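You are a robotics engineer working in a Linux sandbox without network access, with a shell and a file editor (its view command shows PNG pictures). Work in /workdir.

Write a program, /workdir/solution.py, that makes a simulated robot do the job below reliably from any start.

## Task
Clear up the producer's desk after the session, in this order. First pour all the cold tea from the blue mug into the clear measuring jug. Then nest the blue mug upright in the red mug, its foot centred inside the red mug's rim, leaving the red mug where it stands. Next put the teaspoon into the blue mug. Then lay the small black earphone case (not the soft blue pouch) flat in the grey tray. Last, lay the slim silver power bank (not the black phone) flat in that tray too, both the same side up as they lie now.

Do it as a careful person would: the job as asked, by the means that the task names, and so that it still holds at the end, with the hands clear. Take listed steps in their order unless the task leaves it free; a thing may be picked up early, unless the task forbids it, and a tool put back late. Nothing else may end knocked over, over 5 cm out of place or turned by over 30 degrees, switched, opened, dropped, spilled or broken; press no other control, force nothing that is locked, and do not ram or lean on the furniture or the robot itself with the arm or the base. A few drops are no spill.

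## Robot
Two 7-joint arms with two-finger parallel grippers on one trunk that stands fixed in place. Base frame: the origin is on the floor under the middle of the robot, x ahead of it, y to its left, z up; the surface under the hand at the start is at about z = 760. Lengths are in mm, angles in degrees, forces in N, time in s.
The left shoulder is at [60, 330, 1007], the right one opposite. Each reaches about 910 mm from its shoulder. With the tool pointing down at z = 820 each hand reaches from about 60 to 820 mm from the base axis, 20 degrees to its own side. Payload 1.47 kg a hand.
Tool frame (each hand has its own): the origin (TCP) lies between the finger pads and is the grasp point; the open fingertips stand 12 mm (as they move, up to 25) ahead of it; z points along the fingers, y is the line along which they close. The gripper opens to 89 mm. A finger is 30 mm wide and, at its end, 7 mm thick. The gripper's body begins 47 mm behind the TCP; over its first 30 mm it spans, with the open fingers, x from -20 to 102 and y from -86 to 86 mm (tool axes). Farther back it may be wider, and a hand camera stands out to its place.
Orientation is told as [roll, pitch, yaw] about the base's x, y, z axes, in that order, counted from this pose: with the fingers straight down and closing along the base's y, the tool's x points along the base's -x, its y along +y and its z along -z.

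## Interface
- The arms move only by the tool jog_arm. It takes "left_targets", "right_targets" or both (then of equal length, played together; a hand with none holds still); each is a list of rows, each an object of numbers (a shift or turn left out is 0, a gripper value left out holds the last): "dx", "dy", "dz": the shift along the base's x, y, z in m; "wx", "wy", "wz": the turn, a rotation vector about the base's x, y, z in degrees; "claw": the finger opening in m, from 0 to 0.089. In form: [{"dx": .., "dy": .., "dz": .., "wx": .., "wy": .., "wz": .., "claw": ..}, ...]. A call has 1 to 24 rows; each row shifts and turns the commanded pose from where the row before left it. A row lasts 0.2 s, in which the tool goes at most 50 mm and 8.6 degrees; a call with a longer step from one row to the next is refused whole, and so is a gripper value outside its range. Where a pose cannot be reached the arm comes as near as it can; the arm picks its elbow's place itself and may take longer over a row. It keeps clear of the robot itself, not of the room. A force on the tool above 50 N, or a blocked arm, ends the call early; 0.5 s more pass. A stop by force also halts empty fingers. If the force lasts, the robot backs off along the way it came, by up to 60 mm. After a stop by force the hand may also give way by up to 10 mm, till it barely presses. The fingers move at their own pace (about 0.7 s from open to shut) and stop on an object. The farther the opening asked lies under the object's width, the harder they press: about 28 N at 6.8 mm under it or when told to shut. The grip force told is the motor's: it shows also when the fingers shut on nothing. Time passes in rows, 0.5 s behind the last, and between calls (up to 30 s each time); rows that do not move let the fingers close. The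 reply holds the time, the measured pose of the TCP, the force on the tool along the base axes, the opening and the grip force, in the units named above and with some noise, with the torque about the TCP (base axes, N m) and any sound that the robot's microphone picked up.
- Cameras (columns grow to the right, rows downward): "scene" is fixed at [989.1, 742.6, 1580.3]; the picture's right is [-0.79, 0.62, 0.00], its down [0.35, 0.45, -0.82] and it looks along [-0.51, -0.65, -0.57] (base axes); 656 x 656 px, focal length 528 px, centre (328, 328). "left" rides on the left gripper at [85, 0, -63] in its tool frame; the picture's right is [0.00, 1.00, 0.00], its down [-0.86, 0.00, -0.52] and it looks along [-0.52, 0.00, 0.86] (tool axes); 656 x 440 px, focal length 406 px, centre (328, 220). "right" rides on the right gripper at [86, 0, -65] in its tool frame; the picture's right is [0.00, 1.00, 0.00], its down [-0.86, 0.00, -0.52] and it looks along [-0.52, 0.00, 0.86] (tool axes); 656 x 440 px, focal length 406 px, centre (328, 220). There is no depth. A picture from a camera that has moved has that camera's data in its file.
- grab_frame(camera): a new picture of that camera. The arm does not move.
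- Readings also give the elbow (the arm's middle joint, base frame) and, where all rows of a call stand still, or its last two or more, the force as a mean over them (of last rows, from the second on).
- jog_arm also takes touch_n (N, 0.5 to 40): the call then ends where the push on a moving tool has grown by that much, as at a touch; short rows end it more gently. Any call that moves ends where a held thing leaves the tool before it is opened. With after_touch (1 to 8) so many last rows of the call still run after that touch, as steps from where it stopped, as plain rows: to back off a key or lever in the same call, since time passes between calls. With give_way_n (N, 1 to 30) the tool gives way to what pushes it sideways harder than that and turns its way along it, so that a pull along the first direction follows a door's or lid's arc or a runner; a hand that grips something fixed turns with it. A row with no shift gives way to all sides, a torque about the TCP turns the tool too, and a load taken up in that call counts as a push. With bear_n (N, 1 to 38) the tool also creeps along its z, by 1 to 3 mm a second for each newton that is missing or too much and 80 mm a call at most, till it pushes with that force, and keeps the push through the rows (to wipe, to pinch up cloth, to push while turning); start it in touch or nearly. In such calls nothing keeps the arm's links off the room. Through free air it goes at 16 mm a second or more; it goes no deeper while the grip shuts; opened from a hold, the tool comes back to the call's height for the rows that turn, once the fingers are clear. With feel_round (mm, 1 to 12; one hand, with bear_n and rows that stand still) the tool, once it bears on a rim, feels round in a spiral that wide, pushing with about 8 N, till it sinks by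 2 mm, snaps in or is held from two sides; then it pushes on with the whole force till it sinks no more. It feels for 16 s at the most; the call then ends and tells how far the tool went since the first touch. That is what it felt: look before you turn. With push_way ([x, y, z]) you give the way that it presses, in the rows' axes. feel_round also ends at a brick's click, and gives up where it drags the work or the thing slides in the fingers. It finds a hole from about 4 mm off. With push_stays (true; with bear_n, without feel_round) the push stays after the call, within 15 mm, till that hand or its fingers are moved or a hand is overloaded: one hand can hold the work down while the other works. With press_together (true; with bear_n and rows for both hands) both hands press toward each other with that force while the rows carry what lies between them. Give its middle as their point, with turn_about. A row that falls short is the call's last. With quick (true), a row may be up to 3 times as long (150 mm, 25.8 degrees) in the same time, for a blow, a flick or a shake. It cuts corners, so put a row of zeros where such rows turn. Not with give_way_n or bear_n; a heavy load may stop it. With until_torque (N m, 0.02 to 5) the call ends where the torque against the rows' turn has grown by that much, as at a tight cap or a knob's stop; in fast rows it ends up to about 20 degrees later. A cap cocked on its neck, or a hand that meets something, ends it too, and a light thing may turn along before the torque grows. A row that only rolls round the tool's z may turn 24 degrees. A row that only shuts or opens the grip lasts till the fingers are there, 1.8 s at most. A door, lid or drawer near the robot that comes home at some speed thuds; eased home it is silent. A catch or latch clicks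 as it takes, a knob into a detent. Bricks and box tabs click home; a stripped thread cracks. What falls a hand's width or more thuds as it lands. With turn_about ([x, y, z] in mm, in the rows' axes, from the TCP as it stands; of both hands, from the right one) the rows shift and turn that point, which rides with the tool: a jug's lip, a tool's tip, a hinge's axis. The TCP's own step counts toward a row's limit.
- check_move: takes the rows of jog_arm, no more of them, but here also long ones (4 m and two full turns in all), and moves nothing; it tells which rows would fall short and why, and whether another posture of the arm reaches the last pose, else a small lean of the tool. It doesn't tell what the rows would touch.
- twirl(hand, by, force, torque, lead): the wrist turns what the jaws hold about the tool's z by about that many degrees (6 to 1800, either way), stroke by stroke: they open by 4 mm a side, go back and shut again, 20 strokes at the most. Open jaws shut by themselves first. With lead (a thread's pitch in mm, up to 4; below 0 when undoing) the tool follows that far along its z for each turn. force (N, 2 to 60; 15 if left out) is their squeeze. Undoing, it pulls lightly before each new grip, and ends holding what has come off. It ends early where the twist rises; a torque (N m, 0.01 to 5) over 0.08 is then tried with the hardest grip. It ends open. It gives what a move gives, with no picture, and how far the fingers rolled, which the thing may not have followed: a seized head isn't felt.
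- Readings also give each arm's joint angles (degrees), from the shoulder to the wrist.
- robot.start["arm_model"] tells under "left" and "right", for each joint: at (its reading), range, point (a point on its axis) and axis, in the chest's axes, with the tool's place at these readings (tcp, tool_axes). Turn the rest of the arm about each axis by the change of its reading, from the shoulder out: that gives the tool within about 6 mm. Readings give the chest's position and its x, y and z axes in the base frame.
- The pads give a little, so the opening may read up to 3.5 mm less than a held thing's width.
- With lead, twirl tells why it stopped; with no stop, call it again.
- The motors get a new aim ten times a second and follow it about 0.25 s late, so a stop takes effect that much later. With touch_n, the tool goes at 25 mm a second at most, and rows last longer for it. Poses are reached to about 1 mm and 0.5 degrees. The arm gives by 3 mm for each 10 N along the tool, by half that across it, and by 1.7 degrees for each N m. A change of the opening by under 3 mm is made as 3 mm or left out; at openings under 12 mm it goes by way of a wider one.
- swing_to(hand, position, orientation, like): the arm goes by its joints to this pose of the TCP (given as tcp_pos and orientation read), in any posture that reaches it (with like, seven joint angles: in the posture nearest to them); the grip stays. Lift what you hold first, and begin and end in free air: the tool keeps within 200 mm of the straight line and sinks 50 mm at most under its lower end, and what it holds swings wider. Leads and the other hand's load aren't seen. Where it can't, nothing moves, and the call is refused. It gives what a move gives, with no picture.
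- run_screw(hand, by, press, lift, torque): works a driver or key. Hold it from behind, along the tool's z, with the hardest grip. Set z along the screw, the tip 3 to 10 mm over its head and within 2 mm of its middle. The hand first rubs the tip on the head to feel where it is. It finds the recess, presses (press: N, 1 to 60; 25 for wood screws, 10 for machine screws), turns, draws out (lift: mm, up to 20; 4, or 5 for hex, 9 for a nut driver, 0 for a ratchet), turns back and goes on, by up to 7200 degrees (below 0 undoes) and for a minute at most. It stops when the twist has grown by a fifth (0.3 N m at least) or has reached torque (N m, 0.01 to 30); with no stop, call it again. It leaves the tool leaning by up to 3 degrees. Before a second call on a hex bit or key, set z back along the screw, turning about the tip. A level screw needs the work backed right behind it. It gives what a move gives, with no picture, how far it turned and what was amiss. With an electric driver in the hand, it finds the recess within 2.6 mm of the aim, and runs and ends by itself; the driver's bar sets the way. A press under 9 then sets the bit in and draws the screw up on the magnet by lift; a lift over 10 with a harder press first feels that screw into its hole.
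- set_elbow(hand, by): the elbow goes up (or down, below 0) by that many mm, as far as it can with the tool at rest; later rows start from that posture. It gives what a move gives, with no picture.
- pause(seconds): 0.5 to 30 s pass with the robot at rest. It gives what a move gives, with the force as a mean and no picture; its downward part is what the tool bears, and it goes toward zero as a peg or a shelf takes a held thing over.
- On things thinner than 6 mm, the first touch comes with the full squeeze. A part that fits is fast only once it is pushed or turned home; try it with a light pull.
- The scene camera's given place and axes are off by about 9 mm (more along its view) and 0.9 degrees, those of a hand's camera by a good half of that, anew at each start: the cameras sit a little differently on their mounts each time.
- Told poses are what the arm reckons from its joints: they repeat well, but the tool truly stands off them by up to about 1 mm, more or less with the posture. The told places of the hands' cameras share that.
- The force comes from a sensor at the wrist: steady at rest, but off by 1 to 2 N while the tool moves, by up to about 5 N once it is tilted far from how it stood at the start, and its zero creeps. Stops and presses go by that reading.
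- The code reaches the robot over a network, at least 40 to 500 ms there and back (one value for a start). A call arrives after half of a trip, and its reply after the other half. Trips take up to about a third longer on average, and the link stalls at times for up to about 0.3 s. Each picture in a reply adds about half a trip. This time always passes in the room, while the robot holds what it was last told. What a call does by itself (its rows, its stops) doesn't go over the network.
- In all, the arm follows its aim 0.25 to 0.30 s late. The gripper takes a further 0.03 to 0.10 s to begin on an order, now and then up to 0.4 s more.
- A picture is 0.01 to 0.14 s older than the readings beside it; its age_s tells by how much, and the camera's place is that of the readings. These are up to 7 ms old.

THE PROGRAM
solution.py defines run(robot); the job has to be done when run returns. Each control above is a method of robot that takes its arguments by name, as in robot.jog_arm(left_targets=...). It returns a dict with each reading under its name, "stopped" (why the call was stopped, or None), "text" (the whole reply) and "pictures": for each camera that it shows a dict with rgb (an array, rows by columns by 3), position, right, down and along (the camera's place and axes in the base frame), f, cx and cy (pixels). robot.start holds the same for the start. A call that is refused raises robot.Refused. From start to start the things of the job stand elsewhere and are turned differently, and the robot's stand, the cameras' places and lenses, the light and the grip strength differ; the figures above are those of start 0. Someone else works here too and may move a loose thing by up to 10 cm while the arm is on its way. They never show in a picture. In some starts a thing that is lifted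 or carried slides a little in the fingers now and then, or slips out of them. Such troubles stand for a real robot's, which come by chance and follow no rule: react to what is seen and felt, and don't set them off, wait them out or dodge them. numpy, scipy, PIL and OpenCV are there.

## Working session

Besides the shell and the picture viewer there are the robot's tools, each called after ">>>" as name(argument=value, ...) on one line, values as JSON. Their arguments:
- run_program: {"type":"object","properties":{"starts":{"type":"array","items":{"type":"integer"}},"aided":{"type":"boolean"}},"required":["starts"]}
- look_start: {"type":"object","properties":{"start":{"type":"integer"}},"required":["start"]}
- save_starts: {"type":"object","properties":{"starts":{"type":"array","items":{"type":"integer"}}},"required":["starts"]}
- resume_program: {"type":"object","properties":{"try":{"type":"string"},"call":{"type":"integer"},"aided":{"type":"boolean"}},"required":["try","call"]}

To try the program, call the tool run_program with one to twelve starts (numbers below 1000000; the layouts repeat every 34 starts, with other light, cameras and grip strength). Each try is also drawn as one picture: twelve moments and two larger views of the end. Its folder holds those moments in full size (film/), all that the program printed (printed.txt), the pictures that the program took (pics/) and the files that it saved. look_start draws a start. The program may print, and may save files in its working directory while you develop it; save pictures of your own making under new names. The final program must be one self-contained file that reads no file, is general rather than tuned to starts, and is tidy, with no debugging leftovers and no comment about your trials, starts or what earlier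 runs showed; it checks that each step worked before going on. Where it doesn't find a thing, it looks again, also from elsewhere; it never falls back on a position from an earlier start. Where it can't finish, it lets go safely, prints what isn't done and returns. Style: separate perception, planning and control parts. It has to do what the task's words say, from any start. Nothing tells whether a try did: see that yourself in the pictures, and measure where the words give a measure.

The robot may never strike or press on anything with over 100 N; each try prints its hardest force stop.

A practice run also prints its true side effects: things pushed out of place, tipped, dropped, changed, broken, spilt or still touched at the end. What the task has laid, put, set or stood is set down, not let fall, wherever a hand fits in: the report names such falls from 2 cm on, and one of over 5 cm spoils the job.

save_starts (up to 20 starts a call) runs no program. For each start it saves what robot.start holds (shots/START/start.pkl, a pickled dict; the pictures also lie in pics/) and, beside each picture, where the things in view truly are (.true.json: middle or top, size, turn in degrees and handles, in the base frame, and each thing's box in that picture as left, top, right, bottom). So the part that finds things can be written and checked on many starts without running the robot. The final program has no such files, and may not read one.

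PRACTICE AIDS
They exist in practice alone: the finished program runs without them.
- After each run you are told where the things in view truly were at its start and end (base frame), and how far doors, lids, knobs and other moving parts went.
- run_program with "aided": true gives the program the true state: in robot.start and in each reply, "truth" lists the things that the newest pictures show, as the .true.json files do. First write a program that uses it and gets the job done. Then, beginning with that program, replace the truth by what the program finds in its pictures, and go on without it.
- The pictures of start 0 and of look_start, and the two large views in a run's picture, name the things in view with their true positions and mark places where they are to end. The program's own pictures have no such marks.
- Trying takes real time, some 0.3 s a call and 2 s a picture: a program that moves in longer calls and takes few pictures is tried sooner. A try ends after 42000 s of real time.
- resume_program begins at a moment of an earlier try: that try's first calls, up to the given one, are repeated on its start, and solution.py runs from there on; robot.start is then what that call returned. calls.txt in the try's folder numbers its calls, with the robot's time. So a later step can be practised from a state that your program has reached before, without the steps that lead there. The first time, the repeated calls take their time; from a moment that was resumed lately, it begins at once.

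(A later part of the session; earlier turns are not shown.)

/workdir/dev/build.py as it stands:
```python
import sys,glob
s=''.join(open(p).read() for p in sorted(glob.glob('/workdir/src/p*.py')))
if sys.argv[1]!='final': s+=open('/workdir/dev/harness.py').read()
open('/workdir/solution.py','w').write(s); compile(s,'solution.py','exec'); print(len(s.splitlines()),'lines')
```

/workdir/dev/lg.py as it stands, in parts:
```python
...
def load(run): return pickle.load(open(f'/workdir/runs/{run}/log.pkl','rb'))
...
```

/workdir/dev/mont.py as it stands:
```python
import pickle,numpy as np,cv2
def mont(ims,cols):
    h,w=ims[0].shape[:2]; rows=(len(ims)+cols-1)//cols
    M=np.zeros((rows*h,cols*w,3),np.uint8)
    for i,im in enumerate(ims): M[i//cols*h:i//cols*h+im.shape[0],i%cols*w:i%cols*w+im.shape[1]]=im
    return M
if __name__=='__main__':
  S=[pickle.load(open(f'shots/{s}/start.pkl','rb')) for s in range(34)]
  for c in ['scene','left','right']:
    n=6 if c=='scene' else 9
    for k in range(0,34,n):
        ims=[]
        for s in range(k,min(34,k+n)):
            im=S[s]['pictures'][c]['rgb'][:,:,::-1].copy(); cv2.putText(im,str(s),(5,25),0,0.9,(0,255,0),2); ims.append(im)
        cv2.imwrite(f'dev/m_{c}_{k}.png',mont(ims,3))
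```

```bash
cd /workdir; python - <<'EOF'
import sys; sys.path.insert(0,'dev')
from lg import *
for run in('037_start126','037_start122','037_start128'):
    print(run,[e['n'] for e in load(run) if e['name']=='grab_frame' and e['stack'][-1]=='seat'])
EOF
n=$(python -c "
import sys; sys.path.insert(0,'dev')
from lg import *
print([e['n'] for e in load('037_start126') if e['name']=='grab_frame' and e['stack'][-1]=='seat'][-1])"); echo $n; python dev/exp_rel.py 037_start126 $n n,g5,g3.5 5
```

```text
037_start126 [140]
037_start122 [148]
037_start128 [132, 139, 146, 154]
140
1902 lines
```

>>> resume_program(try="037_start126", call=140, aided=true)

```text
start 126: the program ran to its end; ended at 940 s after 457 calls; force stops 0; side effects: tea mug is still touched; picture: runs/039_start126/film.png
truly, at the start (base frame, mm): mug middle [455.0, -275.0, 807.0], turned -72.0 degrees; measuring jug middle [747.0, -387.0, 832.0], turned -98.0 degrees; mug middle [750.0, -106.0, 807.0], turned 97.0 degrees; teaspoon middle [402.0, -161.0, 767.0], turned 4.0 degrees; earphone case middle [350.0, 445.0, 809.0], turned -149.0 degrees; drive tray top [480.0, 30.0, 763.0], turned -90.0 degrees; slim power bank middle [642.0, -21.0, 766.0], turned 88.0 degrees
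truly, at the end (base frame, mm): mug middle [741.0, -138.0, 899.0], turned -132.0 degrees; measuring jug middle [747.0, -387.0, 832.0], turned -98.0 degrees; mug middle [750.0, -107.0, 807.0], turned 99.0 degrees; teaspoon middle [402.0, -161.0, 767.0], turned 4.0 degrees; earphone case middle [350.0, 445.0, 809.0], turned -149.0 degrees; drive tray top [480.0, 30.0, 763.0], turned -90.0 degrees; slim power bank middle [642.0, -21.0, 766.0], turned 88.0 degrees; laptop lead plug middle [694.0, 108.0, 763.0], turned -100.0 degrees; drive tray middle [480.0, 30.0, 772.0], turned -90.0 degrees; keyboard tray middle [527.0, -103.0, 631.0], slid to 0.0 (shut 0.0, open 170.0); wide screen lead middle [1019.0, -32.0, 668.0]; headphone amplifier singer level knob middle [832.0, -510.0, 810.0], turned to -0.0 degrees (shut 0.0, open 270.0); soft pouch middle [487.0, 526.0, 809.0]; microphone preamp gain knob middle [851.0, -521.0, 875.0], turned to -0.0 degrees (shut 0.0, open 270.0); padded laptop sleeve middle [465.0, 497.0, 777.0], turned -89.0 degrees; right light bar middle [912.0, -492.0, 1091.0], turned -90.0 degrees
truly, parts that move: microphone preamp gain knob turns from 0 (shut) to 270 (open) degrees: -0 at the start, -0 to -0 on the way, -0 at the end; headphone amplifier singer level knob turns from 0 (shut) to 270 (open) degrees: -0 at the start, -0 to -0 on the way, -0 at the end; headphone amplifier drums level knob turns from 0 (shut) to 270 (open) degrees: -0 at the start, -0 to -0 on the way, -0 at the end; keyboard tray slides from 0 (shut) to 170 (open) mm: 0 at the start, 0 to 0 on the way, 0 at the end; headphone amplifier guest level knob turns from 0 (shut) to 270 (open) degrees: -0 at the start, -0 to -0 on the way, -0 at the end
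n dF [ 0.  -0.   0.1] dz 0.0 [ 0.  -0.2] -> [ 0.5 -0.1] [1, 0] 899.0
g5 dF [ 1.6 -0.5  5.7] dz -0.3 [ 0.  -0.2] -> [ 0.8 -0.1] [1, 0] 899.0
g3.5 dF [ 0.6 -0.4  3.2] dz -0.3 [-0.   0.1] -> [0.6 0.2] [1, 0] 899.0
n dF [-0.   0.1 -0.1] dz 0.0 [-0.  0.] -> [ 0.9 -0. ] [1, 0] 899.0
g5 dF [0.2 0.6 5.4] dz -0.2 [-0.5  0.2] -> [-0.5  0.1] [0, 0] 899.0
g3.5 dF [ 0.8 -0.2  3.2] dz -0.4 [-0.1  0.2] -> [0.2 0.1] [1, 0] 899.0
n dF [-0.  -0.  -0.1] dz 0.0 [-0.3 -0.5] -> [ 1.4 -0.3] [2, 0] 898.0
g5 dF [ 0.3 -0.   5.3] dz -0.3 [ 0.1 -0.3] -> [1.2 0.1] [2, 0] 898.0
g3.5 dF [ 0.1 -0.1  2.6] dz -0.1 [-0.2 -0. ] -> [0.7 0.2] [1, 0] 899.0
n dF [-0.   0.1  0. ] dz 0.0 [ 0.  -0.1] -> [ 1.7 -0.2] [2, 0] 898.0
g5 dF [ 0.4 -0.3  5.2] dz -0.3 [0.4 0.3] -> [1.1 0.3] [1, 0] 899.0
g3.5 dF [ 0.4 -0.1  2.8] dz -0.2 [-0.3  0.3] -> [-0.2  0.4] [0, 0] 899.0
n dF [-0. -0. -0.] dz 0.0 [-0.3  0. ] -> [0.1 0.1] [1, 0] 899.0
g5 dF [0.  0.2 4.6] dz -0.4 [0.1 0. ] -> [0. 0.] [1, 0] 899.0
g3.5 dF [0.5 0.4 2.4] dz -0.6 [-0.5  0.4] -> [-0.1  0.5] [0, 0] 899.0
n [1.04 0.06] [0.56 0.1 ]
g5 [0.5  0.08] [0.47 0.17]
g3.5 [0.46 0.08] [0.27 0.1 ]
```

```bash
cd /workdir; python dev/exp_rel.py 037_start122 148 n,g5,g3.5 5; python dev/lg.py c 037_start128 118 156 | cut -c1-150
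```

```text
1902 lines
118 jog r 2 199.8 [558.7, -163.7, 938.1] J [37, -3, -20, 145, -8, -3, 6] el 1302 F [-0.1, 0.1, -2.9] g 77.9 
119 pau r 0 200.9 [558.9, -163.6, 938.2] J [37, -3, -20, 145, -8, -3, 6] el 1302 F [0.06, 0.06, -3.04] g 77.9 
121 jog r 3 202.6 [555.7, -156.1, 923.7] J [36, -1, -18, 146, -8, -6, 8] el 1301 F [0.4, -0.2, -3.2] g 77.9 
122 pau r 0 203.7 [555.5, -156.0, 923.9] J [36, -1, -18, 146, -8, -6, 8] el 1301 F [0.17, -0.02, -3.08] g 77.9 
123 jog r 20 206.1 [555.8, -156.0, 919.3] J [37, 0, -19, 146, -4, -6, 5] el 1300 F [0.3, -0.1, -2.4] g 77.9 T
124 pau r 0 207.2 [555.4, -156.5, 919.3] J [37, 0, -19, 146, -4, -6, 5] el 1300 F [0.42, -0.09, -2.62] g 77.9 
125 jog r 1 208.2 [555.8, -156.4, 923.5] J [36, -1, -18, 146, -6, -5, 6] el 1301 F [0.2, 0.1, -3.1] g 77.9 
126 jog r 2 209.4 [558.3, -163.3, 924.4] J [37, -1, -19, 146, -5, -6, 4] el 1301 F [-0.4, -0.1, -3.0] g 77.9 
127 jog r 1 210.3 [558.3, -163.5, 924.6] J [38, -1, -20, 146, 0, -5, 0] el 1301 F [0.1, 0.5, -2.5] g 77.9 
128 pau r 0 211.4 [559.0, -164.3, 923.9] J [39, -1, -20, 146, 1, -5, -1] el 1301 F [0.33, 0.04, -3.2] g 77.9 
129 jog r 20 213.8 [559.4, -164.6, 919.7] J [40, 0, -20, 146, 8, -6, -7] el 1300 F [0.0, -0.2, -2.4] g 77.9 T
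130 pau r 0 214.9 [559.2, -164.1, 920.1] J [40, 0, -20, 146, 8, -6, -6] el 1300 F [-0.09, -0.1, -2.83] g 77.9 
131 pau r 0 216.0 [559.3, -164.1, 920.1] J [40, 0, -20, 146, 8, -6, -6] el 1300 F [-0.11, -0.1, -2.76] g 77.9 
133 jog r 1 217.2 [559.3, -163.9, 923.5] J [39, 0, -20, 146, 4, -5, -4] el 1300 F [0.2, -0.3, -3.0] g 77.9 
134 jog r 1 218.0 [561.1, -162.7, 924.0] J [39, 0, -20, 145, 5, -5, -4] el 1300 F [0.2, 0.1, -3.0] g 77.9 
135 pau r 0 219.1 [561.1, -162.8, 924.1] J [39, 0, -20, 145, 5, -5, -4] el 1300 F [0.12, 0.06, -2.97] g 77.9 
136 jog r 21 221.8 [561.9, -163.4, 919.9] J [38, 1, -15, 144, 23, -6, -20] el 1299 F [0.4, 0.1, -2.6] g 77.9 T
137 pau r 0 222.9 [561.9, -163.3, 919.7] J [38, 1, -15, 144, 23, -6, -20] el 1299 F [0.14, 0.0, -1.39] g 77.9 
138 pau r 0 224.0 [561.9, -163.3, 919.7] J [38, 1, -15, 144, 23, -6, -20] el 1299 F [0.29, -0.03, -0.92] g 77.9 
140 jog r 1 225.2 [561.5, -163.1, 922.9] J [37, 0, -15, 145, 19, -5, -17] el 1300 F [0.4, 0.0, -3.1] g 77.9 
141 jog r 1 226.1 [559.5, -161.2, 923.8] J [36, 0, -15, 145, 13, -5, -11] el 1300 F [-0.1, 0.0, -3.1] g 77.9 
142 pau r 0 227.2 [559.3, -160.8, 924.2] J [36, 0, -15, 145, 12, -5, -10] el 1300 F [0.0, 0.15, -2.9] g 77.9 
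143 jog r 21 230.6 [558.7, -160.4, 916.4] J [34, 1, -13, 146, 13, -6, -10] el 1299 F [-0.6, -0.3, -2.5] g 77.9 T
144 pau r 0 231.7 [559.3, -160.7, 917.4] J [34, 1, -12, 145, 13, -6, -11] el 1299 F [-0.5, -0.34, -2.35] g 77.9 
145 pau r 0 232.8 [559.2, -160.7, 917.4] J [34, 1, -12, 145, 13, -6, -11] el 1299 F [-0.47, -0.38, -2.09] g 77.9 
147 jog r 2 234.1 [559.6, -160.9, 923.2] J [33, 0, -12, 145, 11, -5, -9] el 1300 F [0.0, -0.1, -2.9] g 77.9 
148 jog r 1 235.0 [556.8, -162.6, 923.4] J [31, -1, -11, 146, 5, -6, -3] el 1301 F [0.6, -1.0, -3.1] g 77.9 
149 jog r 1 235.9 [555.1, -160.0, 925.1] J [28, -1, -9, 146, -2, -5, 2] el 1301 F [-0.1, 0.7, -2.1] g 77.9 
150 pau r 0 237.1 [554.9, -159.1, 925.2] J [28, -1, -9, 146, -2, -5, 2] el 1301 F [0.47, -0.36, -2.89] g 77.9 
151 jog r 22 240.3 [555.7, -159.2, 917.0] J [24, 0, -8, 146, -14, -7, 12] el 1300 F [-0.4, 0.5, -2.5] g 77.9 T
152 pau r 0 241.4 [557.5, -163.0, 917.4] J [24, 0, -8, 146, -13, -7, 12] el 1300 F [0.12, -0.12, -1.84] g 77.9 
153 pau r 0 242.5 [556.6, -162.3, 916.7] J [24, 0, -8, 146, -13, -7, 12] el 1300 F [0.54, -0.07, -1.93] g 77.9 
155 jog r 1 243.9 [555.5, -159.4, 916.6] J [24, 0, -8, 146, -13, -7, 12] el 1300 F [0.44, -0.13, -0.24] g 88.4 
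156 jog r 7 245.9 [555.2, -159.3, 992.3] J [27, -10, -9, 142, -7, 7, 6] el 1305 F [0.4, -0.3, -0.1] g 88.7 
```

>>> resume_program(try="037_start122", call=148, aided=true)

```text
start 122: the program ran to its end; ended at 1058 s after 483 calls; force stops 0; side effects: tea mug is still touched; picture: runs/040_start122/film.png
truly, at the start (base frame, mm): mug middle [570.0, -381.0, 807.0], turned 101.0 degrees; measuring jug middle [762.0, -397.0, 832.0], turned -5.0 degrees; mug middle [696.0, -271.0, 807.0], turned 1.0 degrees; teaspoon middle [414.0, -355.0, 767.0], turned -76.0 degrees; earphone case middle [439.0, 314.0, 809.0], turned 22.0 degrees; drive tray top [530.0, -70.0, 763.0], turned -90.0 degrees; slim power bank middle [777.0, -154.0, 766.0], turned -29.0 degrees
truly, at the end (base frame, mm): mug middle [661.0, -268.0, 899.0], turned 167.0 degrees; measuring jug middle [762.0, -397.0, 832.0], turned -5.0 degrees; mug middle [696.0, -271.0, 808.0], turned 0.0 degrees; teaspoon middle [414.0, -355.0, 767.0], turned -76.0 degrees; earphone case middle [439.0, 314.0, 809.0], turned 22.0 degrees; drive tray top [530.0, -70.0, 763.0], turned -90.0 degrees; slim power bank middle [777.0, -154.0, 766.0], turned -29.0 degrees; drive tray middle [530.0, -70.0, 772.0], turned -90.0 degrees; keyboard tray middle [577.0, -203.0, 631.0], slid to 0.0 (shut 0.0, open 170.0); laptop lead plug middle [744.0, 8.0, 763.0], turned -100.0 degrees; desk mat middle [575.0, -100.0, 641.0], turned -90.0 degrees; soft pouch middle [537.0, 426.0, 809.0]; headphone amplifier singer level knob middle [882.0, -610.0, 810.0], turned to -0.0 degrees (shut 0.0, open 270.0); padded laptop sleeve middle [515.0, 397.0, 777.0], turned -89.0 degrees; microphone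 preamp gain knob middle [901.0, -621.0, 875.0], turned to -0.0 degrees (shut 0.0, open 270.0); mobile phone middle [525.0, 119.0, 764.0], turned -93.0 degrees
truly, parts that move: microphone preamp gain knob turns from 0 (shut) to 270 (open) degrees: -0 at the start, -0 to -0 on the way, -0 at the end; keyboard tray slides from 0 (shut) to 170 (open) mm: 0 at the start, 0 to 0 on the way, 0 at the end; headphone amplifier singer level knob turns from 0 (shut) to 270 (open) degrees: -0 at the start, -0 to -0 on the way, -0 at the end; headphone amplifier drums level knob turns from 0 (shut) to 270 (open) degrees: -0 at the start, -0 to -0 on the way, -0 at the end; headphone amplifier guest level knob turns from 0 (shut) to 270 (open) degrees: -0 at the start, -0 to -0 on the way, -0 at the end; microphone preamp pad switch turns from -7 (shut) to 7 (open) degrees: -7 at the start, -7 to -7 on the way, -7 at the end
n dF [ 0.  -0.1  0.2] dz 0.0 [-0.1 -0.7] -> [ 0.6 -0.7] [1, 0] 899.0
g5 dF [ 0.1 -0.3  4.8] dz -0.5 [-0.   0.1] -> [0.2 0.3] [1, 0] 899.0
g3.5 dF [ 0.3 -0.2  5.5] dz -0.3 [-0.3 -0.1] -> [-0.3 -0. ] [1, 0] 899.0
n dF [ 0.  -0.   0.1] dz 0.0 [0.1 0.2] -> [1.  0.3] [2, 0] 898.0
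g5 dF [-0.1  0.9  6. ] dz -0.2 [-0.2 -0.2] -> [ 0.4 -0.3] [1, 0] 899.0
g3.5 dF [ 0.7 -0.4  5.2] dz -0.2 [-0.   0.1] -> [-0.   0.1] [1, 0] 899.0
n dF [0. 0. 0.] dz 0.0 [-0.   0.1] -> [0.1 0. ] [1, 0] 899.0
g5 dF [ 1.  -0.2  5.6] dz -0.2 [0.2 0.1] -> [0.6 0.4] [1, 0] 899.0
g3.5 dF [ 0.2 -0.5  5.4] dz -0.2 [-0.1  0.4] -> [-0.1  0.4] [1, 0] 899.0
n dF [0.1 0.  0. ] dz 0.0 [-0.1  0. ] -> [0.1 0.4] [1, 0] 899.0
g5 dF [0.5 0.8 4.8] dz -0.1 [ 0.2 -0.2] -> [ 0.3 -0.4] [1, 0] 899.0
g3.5 dF [2.1 1.5 5.4] dz -0.2 [0.  0.1] -> [0.4 0.2] [1, 0] 899.0
n dF [ 0.1  0.  -0. ] dz 0.0 [-0.1  0.1] -> [ 0.4 -0.1] [1, 0] 899.0
g5 dF [1.5 0.3 5.6] dz -0.2 [ 0.1 -0.1] -> [ 0.4 -0. ] [1, 0] 899.0
g3.5 dF [-0.   0.5  4.3] dz -0.5 [0.  0.2] -> [-0.1 -0.1] [1, 0] 899.0
n [0.48 0.04] [0.3  0.21]
g5 [0.32 0.06] [0.17 0.19]
g3.5 [ 0.06 -0.02] [0.17 0.15]
```

```bash
cd /workdir; ls; wc -l src/*.py; cat dev/build.py; cat src/p7_steps.py
```

```text
dev
pics
runs
shots
solution.py
src
start0
  115 src/p1_geometry.py
  144 src/p2_things.py
  277 src/p3a_views.py
  340 src/p3b_things.py
  359 src/p4_planning.py
  215 src/p5_control.py
  254 src/p6_job.py
  198 src/p7_steps.py
 1902 total
import sys,glob
s=''.join(open(p).read() for p in sorted(glob.glob('/workdir/src/p*.py')))
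if sys.argv[1]!='final': s+=open('/workdir/dev/harness.py').read()
open('/workdir/solution.py','w').write(s); compile(s,'solution.py','exec'); print(len(s.splitlines()),'lines')


class Job(Workplace):
    """The steps of the job. Each one ends with a check, and raises a Setback unless it has worked."""

    # ------------------------------------------------------------ finding the things

    def prepare(self):
        views = {}
        for side, arm in self.arms.items():
            if not arm.swing(self.parks[side]):
                self.park(arm)
        for side, arm in self.arms.items():
            views[side] = [self.look_from(arm, outlook(side, x, y, twist + 15 * self.setbacks))
                           for x, y, twist in FIRST_OUTLOOKS[side]]
            self.calibrate(arm, views[side])
        self.take_stock(views["left"] + views["right"])
        for thing in THINGS:
            if thing not in self.world:
                self.locate(thing)
        for side, thing in (("left", TRAY), ("right", BLUE)):
            views[side] += self.views_of(thing, 210, (75, 0, -75), self.arms[side])
            if not self.calibrate(self.arms[side], views[side]):
                raise Setback(f"the views of the {side} camera do not agree")
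        self.take_stock(views["left"] + views["right"])
        self.homes = dict(self.world)

    @staticmethod
    def calibrate(arm, views):
        """Works out where the arm's camera sits, and corrects its views; tells whether it could."""
        mount = calibrated_mount(views)
        if mount is not None:
            arm.mount = mount
            views[:] = [replace(view, mount=mount) for view in views]
        return mount is not None

    # ------------------------------------------------------------ the tea and the mugs

    def check_hold(self, arm):
        """Makes sure that the mug sits well between the pads; returns the view that shows it."""
        view = self.look(arm)
        mug = view.hand @ arm.grip.offset
        if lean_of(mug) > SWUNG:
            raise Setback("the blue mug has swung in the fingers")
        if top_of(BLUE, mug)[2] < view.hand[2, 3] + SHALLOW:
            raise Setback("the blue mug has slid in the fingers")
        return view

    def pour(self, arm):
        flowing, steepest = np.searchsorted(POUR_ANGLES, 30), len(POUR_ANGLES)
        for _ in range(3):
            self.travel(arm, self.approach(arm, JUG, pours).poses[0], unsure=())
            if (self.sight(self.check_hold(arm), JUG) or 0.0) > UNMOVED:
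                continue
            poses = self.plan_for(arm, pours).poses
            self.travel(arm, poses[0], unsure=())
            arm.move(*poses[1:flowing + 1], pace=Pace(12.0, 3.0, 3))
            arm.move(*poses[flowing + 1:steepest], pace=POURING)
            arm.rest(3.0)
            arm.move(*poses[steepest:], pace=GENTLE)
            self.has_poured = True
            self.note_tea(self.check_hold(arm))
            if not self.tea_left:
                return
        raise Setback("there is still tea in the blue mug")

    def note_tea(self, view):
        self.tea_left = not self.has_poured or has_tea(view, view.hand @ view.grip.offset)

    def seat(self, arm, side):
        """Feels for the place where the mug's foot sinks into the rim; tells whether it is upright there."""
        seat = upright_hand(arm.grip, top_of(RED, self.world[RED]) - NEST_DEPTH * UP, side)
        arm.probe(shift(8 * heading(side + 90)) @ seat)
        on_rim = arm.pose[2, 3]
        ring = [radius * heading(side + angle) for radius in (3.0, 5.5) for angle in range(0, 360, 60)]
        for offset in [np.zeros(3), *ring]:
            push = arm.probe(shift(offset) @ seat)
            for _ in range(3):      # a foot that lies against one side of the rim is pushed toward the middle
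                if arm.pose[2, 3] > on_rim - SUNK or np.linalg.norm(push[:2]) < SIDE_PUSH:
                    break
                offset = offset + heading(azimuth(push))
                push = arm.probe(shift(offset) @ seat)
            self.look(arm)
            if lean_of(arm.pose @ arm.grip.offset) > UPRIGHT:
                return False
            if arm.pose[2, 3] < on_rim - SUNK:
                return True
        return False

    def nest(self, arm):
        for _ in range(3):
            plan = self.approach(arm, RED, nestings)
            self.travel(arm, plan.poses[0], unsure=())
            self.look(arm)
            if self.seat(arm, side_of(plan.poses[0])):
                return self.let_go(arm)
            arm.move(raised(arm.pose, 25), pace=GENTLE)
        raise Setback("the blue mug's foot does not sink into the red mug")

    def is_nested(self, arm=None):
        red, yaw = self.world[RED], yaw_of(self.world[BLUE])
        mugs = (nested_mug(view, red, yaw) for view in self.views_of(BLUE, 190, (0, 60, -60), arm))
        return any(mug is not None and lean_of(mug) < 1.5 * UPRIGHT and level_distance(mug, red) < 8 for mug in mugs)

    def move_mug(self):
        arm = self.take(BLUE, *([pours, nestings] if self.tea_left else [nestings]))
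        view = self.check_hold(arm)
        if self.tea_left:
            self.note_tea(view)
        if self.tea_left:
            self.pour(arm)
        self.nest(arm)
        if not self.is_nested(arm):
            raise Setback("the blue mug does not stand upright in the red one")
        self.covered.add(RED)

    # ------------------------------------------------------------ the teaspoon

    def spoon_is_in_mug(self, arm=None):
        for view in self.views_of(BLUE, 240, (0, 60, -60), arm, pitch=8):
            if self.sight(view, BLUE) is not None and (spoon := spoon_in_mug(view, self.world[BLUE])) is not None:
                self.world[SPOON] = spoon
                self.covered.add(SPOON)
                return True
        return False

    def stow_spoon(self):
        if self.setbacks:
            if level_distance(self.world[SPOON], self.world[BLUE]) < 100 and self.spoon_is_in_mug():
                return
            self.locate(BLUE)
        drops = partial(spoon_drops, pickups(self.world, SHOULDERS, BANK, [tray_slots])[:1])
        arm = self.take(SPOON, drops)
        above, halfway, inside_mug = self.plan_for(arm, drops).poses
        self.travel(arm, above, unsure=())
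        if arm.feel(halfway, 4.0):
            raise Setback("the teaspoon met the rim")
        self.lower(arm, inside_mug)
        self.world[SPOON] = arm.pose @ arm.grip.offset
        arm.open(RELEASE_OPENING[SPOON])
        arm.move(arm.pose @ shift(-50 * UP), pace=GENTLE)
        if not self.spoon_is_in_mug(arm):
            raise Setback("the teaspoon is not to be seen in the blue mug")

    # ------------------------------------------------------------ the case and the power bank

    def lie_in_tray(self, things, arm=None):
        """Whether the things are seen lying flat on the tray's floor."""
        missing = list(things)
        for view in self.views_of(TRAY, 260, (0, 60, -60), arm):
            if self.sight(view, TRAY) is not None:
                missing = [thing for thing in missing if self.sight(view, thing) is None
                           or not is_in_tray(thing, self.world[thing], self.world[TRAY])]
            if not missing:
                return True
        return False

    def stow(self, thing):
        if thing in self.fallen:
            self.fallen.remove(thing)
        elif self.setbacks and level_distance(self.world[thing], self.world[TRAY]) < 150 and self.lie_in_tray([thing]):
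            return
        arm = self.take(thing, tray_slots)
        plan = self.approach(arm, TRAY, tray_slots)
        self.travel(arm, plan.poses[0], unsure=())
        self.lower(arm, plan.poses[-1])
        self.let_go(arm)
        if not self.lie_in_tray([thing], arm):
            raise Setback(f"the {thing.name} does not lie flat in the tray")

    # ------------------------------------------------------------ the end

    def inspect(self):
        if not self.lie_in_tray([CASE, BANK]):
            raise Setback("the earphone case and the power bank do not both lie in the tray")
        if not self.is_nested():
            if not self.setbacks:
                raise Setback("the blue mug is not seen upright in the red one")
            self.world.pop(SPOON, None)     # it rides along in the mug
            self.move_mug()
        if not self.spoon_is_in_mug():
            raise Setback("the teaspoon is not to be seen in the nested mugs")
        self.recover()


def run(robot):
    job = Job(robot)
    steps = [("finding the things", job.prepare),
             ("pouring the tea and nesting the mugs", job.move_mug),
             ("putting the teaspoon into the blue mug", job.stow_spoon),
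             ("laying the earphone case in the tray", lambda: job.stow(CASE)),
             ("laying the power bank in the tray", lambda: job.stow(BANK)),
             ("seeing that all still holds", job.inspect)]
    for index, (_, step) in enumerate(steps):
        if not job.attempt(step):
            print("Not done: " + "; ".join(name for name, _ in steps[index:]))
            return
    print("The desk is cleared.")
```

```bash
cd /workdir; cat src/p5_control.py src/p6_job.py
```

```text
# ======================================================================================
# Control
# ======================================================================================

MOST_ROWS = 24
STAGE_TURN = 55.0
FINGERS_DOWN = np.diag([-1.0, 1.0, -1.0])


class Setback(Exception):
    """Something did not go as planned; a new attempt may mend it."""


class Slip(Setback):
    """A held thing has left the fingers at a pose."""

    def __init__(self, thing, pose):
        super().__init__(f"the {thing.name} left the fingers")
        self.thing, self.pose = thing, pose


@dataclass(frozen=True)
class Pace:
    """The longest shift and turn of a row, and the number of rows over which a move gathers speed."""
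    move: float
    spin: float
    ramp: int


BRISK = Pace(45.0, 8.0, 2)
CARRYING = Pace(32.0, 6.5, 3)
GENTLE = Pace(22.0, 5.0, 4)
POURING = Pace(8.0, 2.0, 2)


def squeeze(thing):
    """The opening to ask for a firm but bounded hold."""
    return max(thing.grip_width - 12, 0.0)


def row_between(start, end):
    move, spin = step_between(start, end)
    return dict(zip(("dx", "dy", "dz", "wx", "wy", "wz"), map(float, [*move / 1000, *spin])))


def eased_shares(length, ramp):
    """Shares of a way, `length` rows long at full pace, that start and end slowly."""
    count = 1
    while (speeds := np.minimum(np.minimum(np.arange(count), np.arange(count)[::-1]) + 1, ramp) / ramp).sum() < length:
        count += 1
    return np.cumsum(speeds) / speeds.sum()


def calls_along(poses, pace):
    """The way through the poses, as lists of rows that each fit into one call."""
    steps = [step_between(a, b) for a, b in zip(poses, poses[1:])]
    lengths = [max(np.linalg.norm(move) / pace.move, np.linalg.norm(spin) / pace.spin, 1e-6) for move, spin in steps]
    marks = np.concatenate([[0], np.cumsum(lengths)])
    count = int(marks[-1] // (MOST_ROWS - pace.ramp)) + 1
    last = poses[0]
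    for call in range(count):
        rows = []
        for share in eased_shares(marks[-1] / count, pace.ramp):
            where = np.interp((call + share) * marks[-1] / count, marks, np.arange(len(poses)))
            index = min(int(where), len(poses) - 2)
            pose = blend(poses[index], poses[index + 1], where - index)
            rows.append(row_between(last, pose))
            last = pose
        yield rows


class Arm:
    """One arm with its hand and camera."""

    def __init__(self, robot, side):
        self.robot, self.side, self.readings = robot, side, robot.start
        self.sign = 1 if side == "left" else -1
        self.mount = None           # the camera's true pose in its told frame
        self.grip = None

    def read(self, name):
        return np.array(self.readings[f"{self.side}_{name}"], float)

    @property
    def pose(self):
        pose = shift(self.read("tcp_pos"))
        pose[:3, :3] = Rotation.from_euler("xyz", self.read("orientation"), degrees=True).as_matrix() @ FINGERS_DOWN
        return pose

    @property
    def opening(self):
        return float(self.read("finger_gap"))

    @property
    def twist(self):
        """The wrist's twist, counted on past half a turn where the joints have gone that far."""
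        joints = self.read("joint angles")
        wound = self.sign * (joints[6] + joints[4] * np.cos(np.radians(joints[5])))
        twist = twist_of(self.side, self.pose)
        return twist if abs(twist) < 120 else wound + wrap(twist - wound)

    @property
    def balls(self):
        return self.grip.balls() if self.grip else hand_balls(self.opening)

    def holds(self, thing):
        """Whether the fingers, told to squeeze a thing, are kept apart."""
        return self.opening > squeeze(thing) + 1.2 and self.read("finger_force") > 10

    def _note(self, readings):
        """Takes in a reply; returns why its call was stopped, if it was."""
        self.readings, stopped = readings, readings["stopped"]
        if self.grip and ("left the tool" in (stopped or "") or not self.holds(self.grip.thing)):
            grip, self.grip = self.grip, None
            raise Slip(grip.thing, self.pose @ grip.offset)
        return stopped

    def _call(self, control, **arguments):
        try:
            return self._note(control(**arguments))
        except self.robot.Refused as refusal:
            raise Setback(f"a move was refused: {refusal}") from refusal

    def _jog(self, rows, **options):
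        return self._call(self.robot.jog_arm, **{f"{self.side}_targets": rows}, **options)

    def move(self, *poses, pace=BRISK):
        """Goes through the poses in free air."""
        for rows in calls_along([self.pose, *poses], pace):
            if stopped := self._jog(rows):
                raise Setback(stopped)
        move, spin = step_between(self.pose, poses[-1])
        if np.linalg.norm(move) > 8 or np.linalg.norm(spin) > 4:
            raise Setback(f"the {self.side} hand fell short")

    def cruise(self, poses, pace):
        """Goes a long way in stages, and brings the elbow back up after those in which it has rolled aside."""
        stage = []
        for pose in poses:
            stage.append(pose)
            if pose is poses[-1] or np.linalg.norm(step_between(self.pose, pose)[1]) > STAGE_TURN:
                self.move(*stage, pace=pace)
                stage = []
                if abs(self.read("joint angles")[2]) > 30:
                    self._call(self.robot.set_elbow, hand=self.side, by=200)

    def align(self, pose):
        """Goes to a nearby pose, and takes up what the arm falls short by."""
        for _ in range(2):
            if np.linalg.norm(place_of(pose) - place_of(self.pose)) > 0.7:
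                self.move(pose, pace=Pace(10.0, 2.0, 2))

    def feel(self, pose, step, force=3.0):
        """Goes straight toward a pose in rows of `step`; tells whether the hand touched something on the way."""
        for rows in calls_along([self.pose, pose], Pace(step, 1.0, 1)):
            if self._jog(rows, touch_n=force):
                return True
        return False

    def probe(self, pose, span=8.0):
        """Comes down on something that lies within `span` of the pose's height; returns the push met there."""
        if self.pose[2, 3] < pose[2, 3] + span:
            self.move(raised(self.pose, pose[2, 3] + span - self.pose[2, 3]), pace=GENTLE)
        self.align(raised(pose, span))
        self.rest()
        free = self.read("mean force")
        if not self.feel(raised(pose, -span), 0.8, force=2.5):
            raise Setback("nothing was felt where a support should be")
        self.rest()
        return self.read("mean force") - free

    def rest(self, seconds=0.5):
        self._call(self.robot.pause, seconds=seconds)

    def open(self, opening):
        self.grip = None
        self._jog([{"claw": opening / 1000}])

    def close_on(self, grip):
        """Takes hold; tells whether the thing is between the pads."""
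        self._jog([{"claw": squeeze(grip.thing) / 1000}])
        self.rest()
        if self.holds(grip.thing) and abs(self.opening - grip.thing.grip_width) < 4.5:
            self.grip = grip
        return self.grip is not None

    def reaches(self, poses):
        """Whether the arm, from where it stands, can go through the poses."""
        poses = [self.pose, *poses]
        rows = [row_between(a, b) for a, b in zip(poses, poses[1:])]
        try:
            return "fall short" not in self.robot.check_move(**{f"{self.side}_targets": rows[:MOST_ROWS]})["text"]
        except self.robot.Refused:
            return False

    def is_contorted(self):
        joints = self.read("joint angles")
        return abs(joints[2]) > 35 or abs(joints[4]) > 60

    def swing(self, pose):
        """Goes by the joints to a pose in free air, with the elbow up; tells whether it could."""
        orientation = Rotation.from_matrix(pose[:3, :3] @ FINGERS_DOWN).as_euler("xyz", degrees=True)
        like = [-self.sign * radial(self.side, pose), -20, 0, 110, 0, 60, self.sign * twist_of(self.side, pose)]
        try:
            return not self._note(self.robot.swing_to(hand=self.side, position=place_of(pose).tolist(),
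                                                      orientation=orientation.tolist(), like=list(map(float, like))))
        except self.robot.Refused:
            return False

    def look(self):
        self.rest()
        picture = self.robot.grab_frame(camera=self.side)["pictures"][self.side]
        return View(picture, self.mount, self.pose, self.opening, self.grip)


# ======================================================================================
# The job
# ======================================================================================

ATTEMPTS = 6
UNMOVED = 15.0                  # a thing seen within this of where it was expected has not been moved
UPRIGHT = 2.2                   # the most that the mug may lean as it is let go
SUNK = 0.6 * NEST_DEPTH         # the mug's foot is inside the rim when it stands this much lower than on it
SIDE_PUSH = 0.5                 # N
SWUNG = 15.0                    # a mug that leans this far in the fingers is set down and taken anew
SHALLOW = 16.0                  # and so is one whose rim has slid down to within this of the pads' middle
SURE = 0.5                      # the merit of a sighting that needs no second look


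class Workplace:
    """The two arms, what is known about the desk, and the moves that all steps of the job share."""

    def __init__(self, robot):
        self.arms = {side: Arm(robot, side) for side in SHOULDERS}
        self.parks = {side: outlook(side, *spots[0]) for side, spots in FIRST_OUTLOOKS.items()}
        self.world = {}             # where each thing was last seen
        self.homes = {}             # where each thing stood at first
        self.covered = set()        # things that cannot be seen for another that stands on them
        self.fallen = set()         # things that are to be set down anew, wherever they have landed
        self.tea_left = True
        self.has_poured = False
        self.setbacks = 0           # in the present step
        self.random = np.random.default_rng(0)

    # ------------------------------------------------------------ moving about

    def surroundings(self, arm):
        return {thing: pose for thing, pose in self.world.items() if not (arm.grip and thing is arm.grip.thing)}

    def pace(self, arm):
        if arm.grip is None:
            return BRISK
        return GENTLE if arm.grip.thing is BLUE and self.tea_left else CARRYING

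    def travel(self, arm, pose, unsure=THINGS):
        """Takes the hand to a pose, over the things on the way."""
        self.park_others(arm)
        self.follow_route(arm, pose, unsure)

    def follow_route(self, arm, pose, unsure):
        if same_pose(arm.pose, pose):
            return
        things = self.surroundings(arm)
        for leg in route(things, arm.side, arm.pose, pose, arm.balls, arm.twist, bool(arm.grip), unsure):
            if not same_pose(arm.pose, leg[-1]):
                arm.cruise(leg, self.pace(arm))

    def park(self, arm):
        park = self.parks[arm.side]
        if not same_pose(arm.pose, park):
            self.follow_route(arm, park, THINGS)
            if arm.is_contorted():
                arm.swing(park)

    def park_others(self, arm):
        for other in self.arms.values():
            if other is not arm:
                self.park(other)

    def choose(self, options, arm=None):
        """The cheapest option that the arm can follow; after setbacks, others get their chance."""
        ranked = sorted(cheapest(options), key=lambda option: option.cost + self.setbacks * self.random.uniform(0, 2))
        for option in ranked[:10]:
            mover = arm or self.arms[option.side]
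            self.park_others(mover)
            if mover.reaches(itinerary(mover.side, mover.pose, mover.twist, option.poses)):
                return option
        raise Setback("no way is in reach")

    def plan_for(self, arm, planner):
        return self.choose(planner(self.surroundings(arm), arm.side, arm.grip), arm)

    # ------------------------------------------------------------ keeping track of things

    def look(self, arm):
        """Takes a picture, and notes how a held mug now sits between the pads."""
        view = arm.look()
        if arm.grip and arm.grip.thing is BLUE and (mug := held_mug(view)) is not None:
            arm.grip = Grip(BLUE, inverse(view.hand) @ mug)
            view = replace(view, grip=arm.grip)
        return view

    def look_from(self, arm, pose, unsure=THINGS):
        self.travel(arm, in_free_air(self.surroundings(arm), arm.side, pose, arm.balls), unsure)
        return self.look(arm)

    def views_of(self, thing, height, twists, arm=None, pitch=0.0):
        """Views from above the place of a thing, each taken only when it is asked for."""
        for twist in twists:
            top = top_of(thing, self.world[thing])
            looker = arm or self.arms[looking_side(top)]
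            yield self.look_from(looker, view_from_above(looker.side, top, height, twist, pitch))

    def sight(self, view, thing):
        """Notes where a view shows a thing; returns how far that is from where it was, or None."""
        before = self.world[thing]
        if found := find(view, thing, before):
            self.world[thing] = found.pose
            return displacement(thing, before, found.pose)
        return None

    def is_in_place(self, view, thing):
        moved = self.sight(view, thing)
        if moved is None:
            raise Setback(f"the {thing.name} is not where it was expected")
        return moved < UNMOVED

    def take_stock(self, views):
        for thing in THINGS:
            if (found := best_of(find(view, thing, None) for view in views)) and found.merit > SURE:
                self.world[thing] = found.pose

    def locate(self, thing):
        """Finds a thing near its last place, or else anywhere on the desk."""
        if thing in self.world:
            twists = np.roll((0, 60, -60), -self.setbacks)
            for view in self.views_of(thing, 380, twists):
                if self.sight(view, thing) is not None:
                    return self.note_bystanders(view, thing)
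        for side, pose in outlooks_for(place_of(self.world.get(thing, self.parks["right"]))):
            if (found := find(self.look_from(self.arms[side], pose), thing, None)) and found.merit > SURE:
                self.world[thing] = found.pose
                return
        raise Setback(f"the {thing.name} is not to be seen")

    def note_bystanders(self, view, thing):
        for other, before in self.world.items():
            if other is not thing and other not in self.covered:
                if (found := find(view, other, before)) and found.merit > SURE:
                    self.world[other] = found.pose

    def approach(self, arm, target, planner):
        """Carries the held thing to a sight of its target, following that if it has moved; returns the plan."""
        searches = [np.zeros(3), 70 * UP, *(90 * (1.5 * UP + heading(angle)) for angle in (180, 0, 90, 270))]
        misses = 0
        for _ in range(len(searches) + 3):
            plan = self.plan_for(arm, planner)
            spot = shift(searches[misses]) @ viewpoint(plan.poses[0], target, self.world[target])
            moved = self.sight(self.look_from(arm, spot, unsure=[target]), target)
            if moved is not None and moved < UNMOVED:
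                return self.plan_for(arm, planner)
            misses = misses + 1 if moved is None else 0
            if misses == len(searches):
                break
        raise Setback(f"the {target.name} is not to be seen")

    # ------------------------------------------------------------ taking and putting down

    def hover_over(self, thing, destinations):
        """Brings an open hand just above a thing, following that if it is moved; returns the plan."""
        height = hover_height(thing)
        for _ in range(3):
            plan = self.choose(pickups(self.world, SHOULDERS, thing, destinations))
            arm = self.arms[plan.side]
            arm.open(APPROACH_OPENING[thing])
            above = raised(plan.grip.hand_for(self.world[thing]), height + 60)
            if self.is_in_place(self.look_from(arm, above), thing):
                self.travel(arm, raised(plan.grip.hand_for(self.world[thing]), height), unsure=())
                if self.is_in_place(self.look(arm), thing):
                    return plan
        raise Setback(f"the {thing.name} does not stay in its place")

    def take(self, thing, *destinations):
        """Finds and lifts a thing; one that has come to be hemmed in is first taken back to where it stood."""
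        for arm in self.arms.values():
            if arm.grip and arm.grip.thing is thing:
                return arm
        self.locate(thing)
        if not pickups(self.world, SHOULDERS, thing, destinations):
            self.put_back(self.lift(thing, [partial(set_downs, self.homes[thing])]))
            self.locate(thing)
        return self.lift(thing, destinations)

    def lift(self, thing, destinations):
        """Lifts a thing, with a grasp that suits what is to be done with it; returns the arm that holds it."""
        plan = self.hover_over(thing, destinations)
        arm, place = self.arms[plan.side], self.world[thing]
        grasp = plan.grip.hand_for(place)
        arm.align(raised(grasp, hover_height(thing)))
        touched = arm.feel(raised(grasp, 6 if thing is SPOON else 0), 4.0)
        if touched and arm.pose[2, 3] > grasp[2, 3] + min(thing.height / 5, 6):
            raise Setback(f"the fingers met something above the {thing.name}")
        if thing is SPOON:
            arm.feel(raised(grasp, -6), 1.0)
            arm.move(raised(arm.pose, SPOON_TIPS))
        if not arm.close_on(Grip(thing, inverse(raised(grasp, arm.pose[2, 3] - grasp[2, 3])) @ place)):
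            raise Setback(f"the fingers missed the {thing.name}")
        arm.move(raised(arm.pose, LIFT[thing]), pace=self.pace(arm))
        return arm

    def lower(self, arm, pose, slack=18.0):
        """Lets the held thing down until it touches, which has to be within `slack` above the pose."""
        arm.align(raised(pose, min(arm.pose[2, 3] - pose[2, 3], 60)))
        touched = arm.feel(raised(pose, 10), 4.0) or arm.feel(raised(pose, -12), 1.2)
        if not touched or arm.pose[2, 3] > pose[2, 3] + slack:
            raise Setback(f"the {arm.grip.thing.name} did not come to rest as expected")

    def let_go(self, arm):
        thing = arm.grip.thing
        self.world[thing] = arm.pose @ arm.grip.offset
        arm.open(RELEASE_OPENING[thing])
        arm.move(raised(arm.pose, hover_height(thing) + 10), pace=GENTLE)

    def put_back(self, arm):
        thing = arm.grip.thing
        if thing is BLUE:
            self.look(arm)
        above, pose = self.plan_for(arm, partial(set_downs, self.homes[thing])).poses
        self.travel(arm, above, unsure=())
        self.lower(arm, pose, slack=45.0)
        self.let_go(arm)

    def note_setback(self, setback):
        print(f"Setback: {setback}")
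        if isinstance(setback, Slip):
            self.world[setback.thing] = standing([*place_of(setback.pose)[:2], DESK], yaw_of(setback.pose))
            if setback.pose[2, 3] > DESK + TRAY.height:
                self.fallen.add(setback.thing)

    def clear_hand(self, arm):
        if arm.pose[2, 3] < DESK + 300:
            if arm.grip is None:
                arm.open(min(max(arm.opening, 30) + 12, FULL_OPENING))
            arm.move(within_reach(arm.side, raised(arm.pose, 70)), pace=GENTLE)
        if arm.grip:
            self.put_back(arm)
        self.park(arm)

    def recover(self):
        """Leaves both hands empty and parked."""
        for arm in sorted(self.arms.values(), key=lambda arm: arm.pose[2, 3]):
            for _ in range(3):
                try:
                    self.clear_hand(arm)
                    break
                except Setback as setback:
                    self.note_setback(setback)

    def attempt(self, step):
        """Does a step, anew after each setback; tells whether it got done."""
        for self.setbacks in range(ATTEMPTS):
            try:
                step()
                return True
            except Setback as setback:
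                self.note_setback(setback)
                self.recover()
        return False
```

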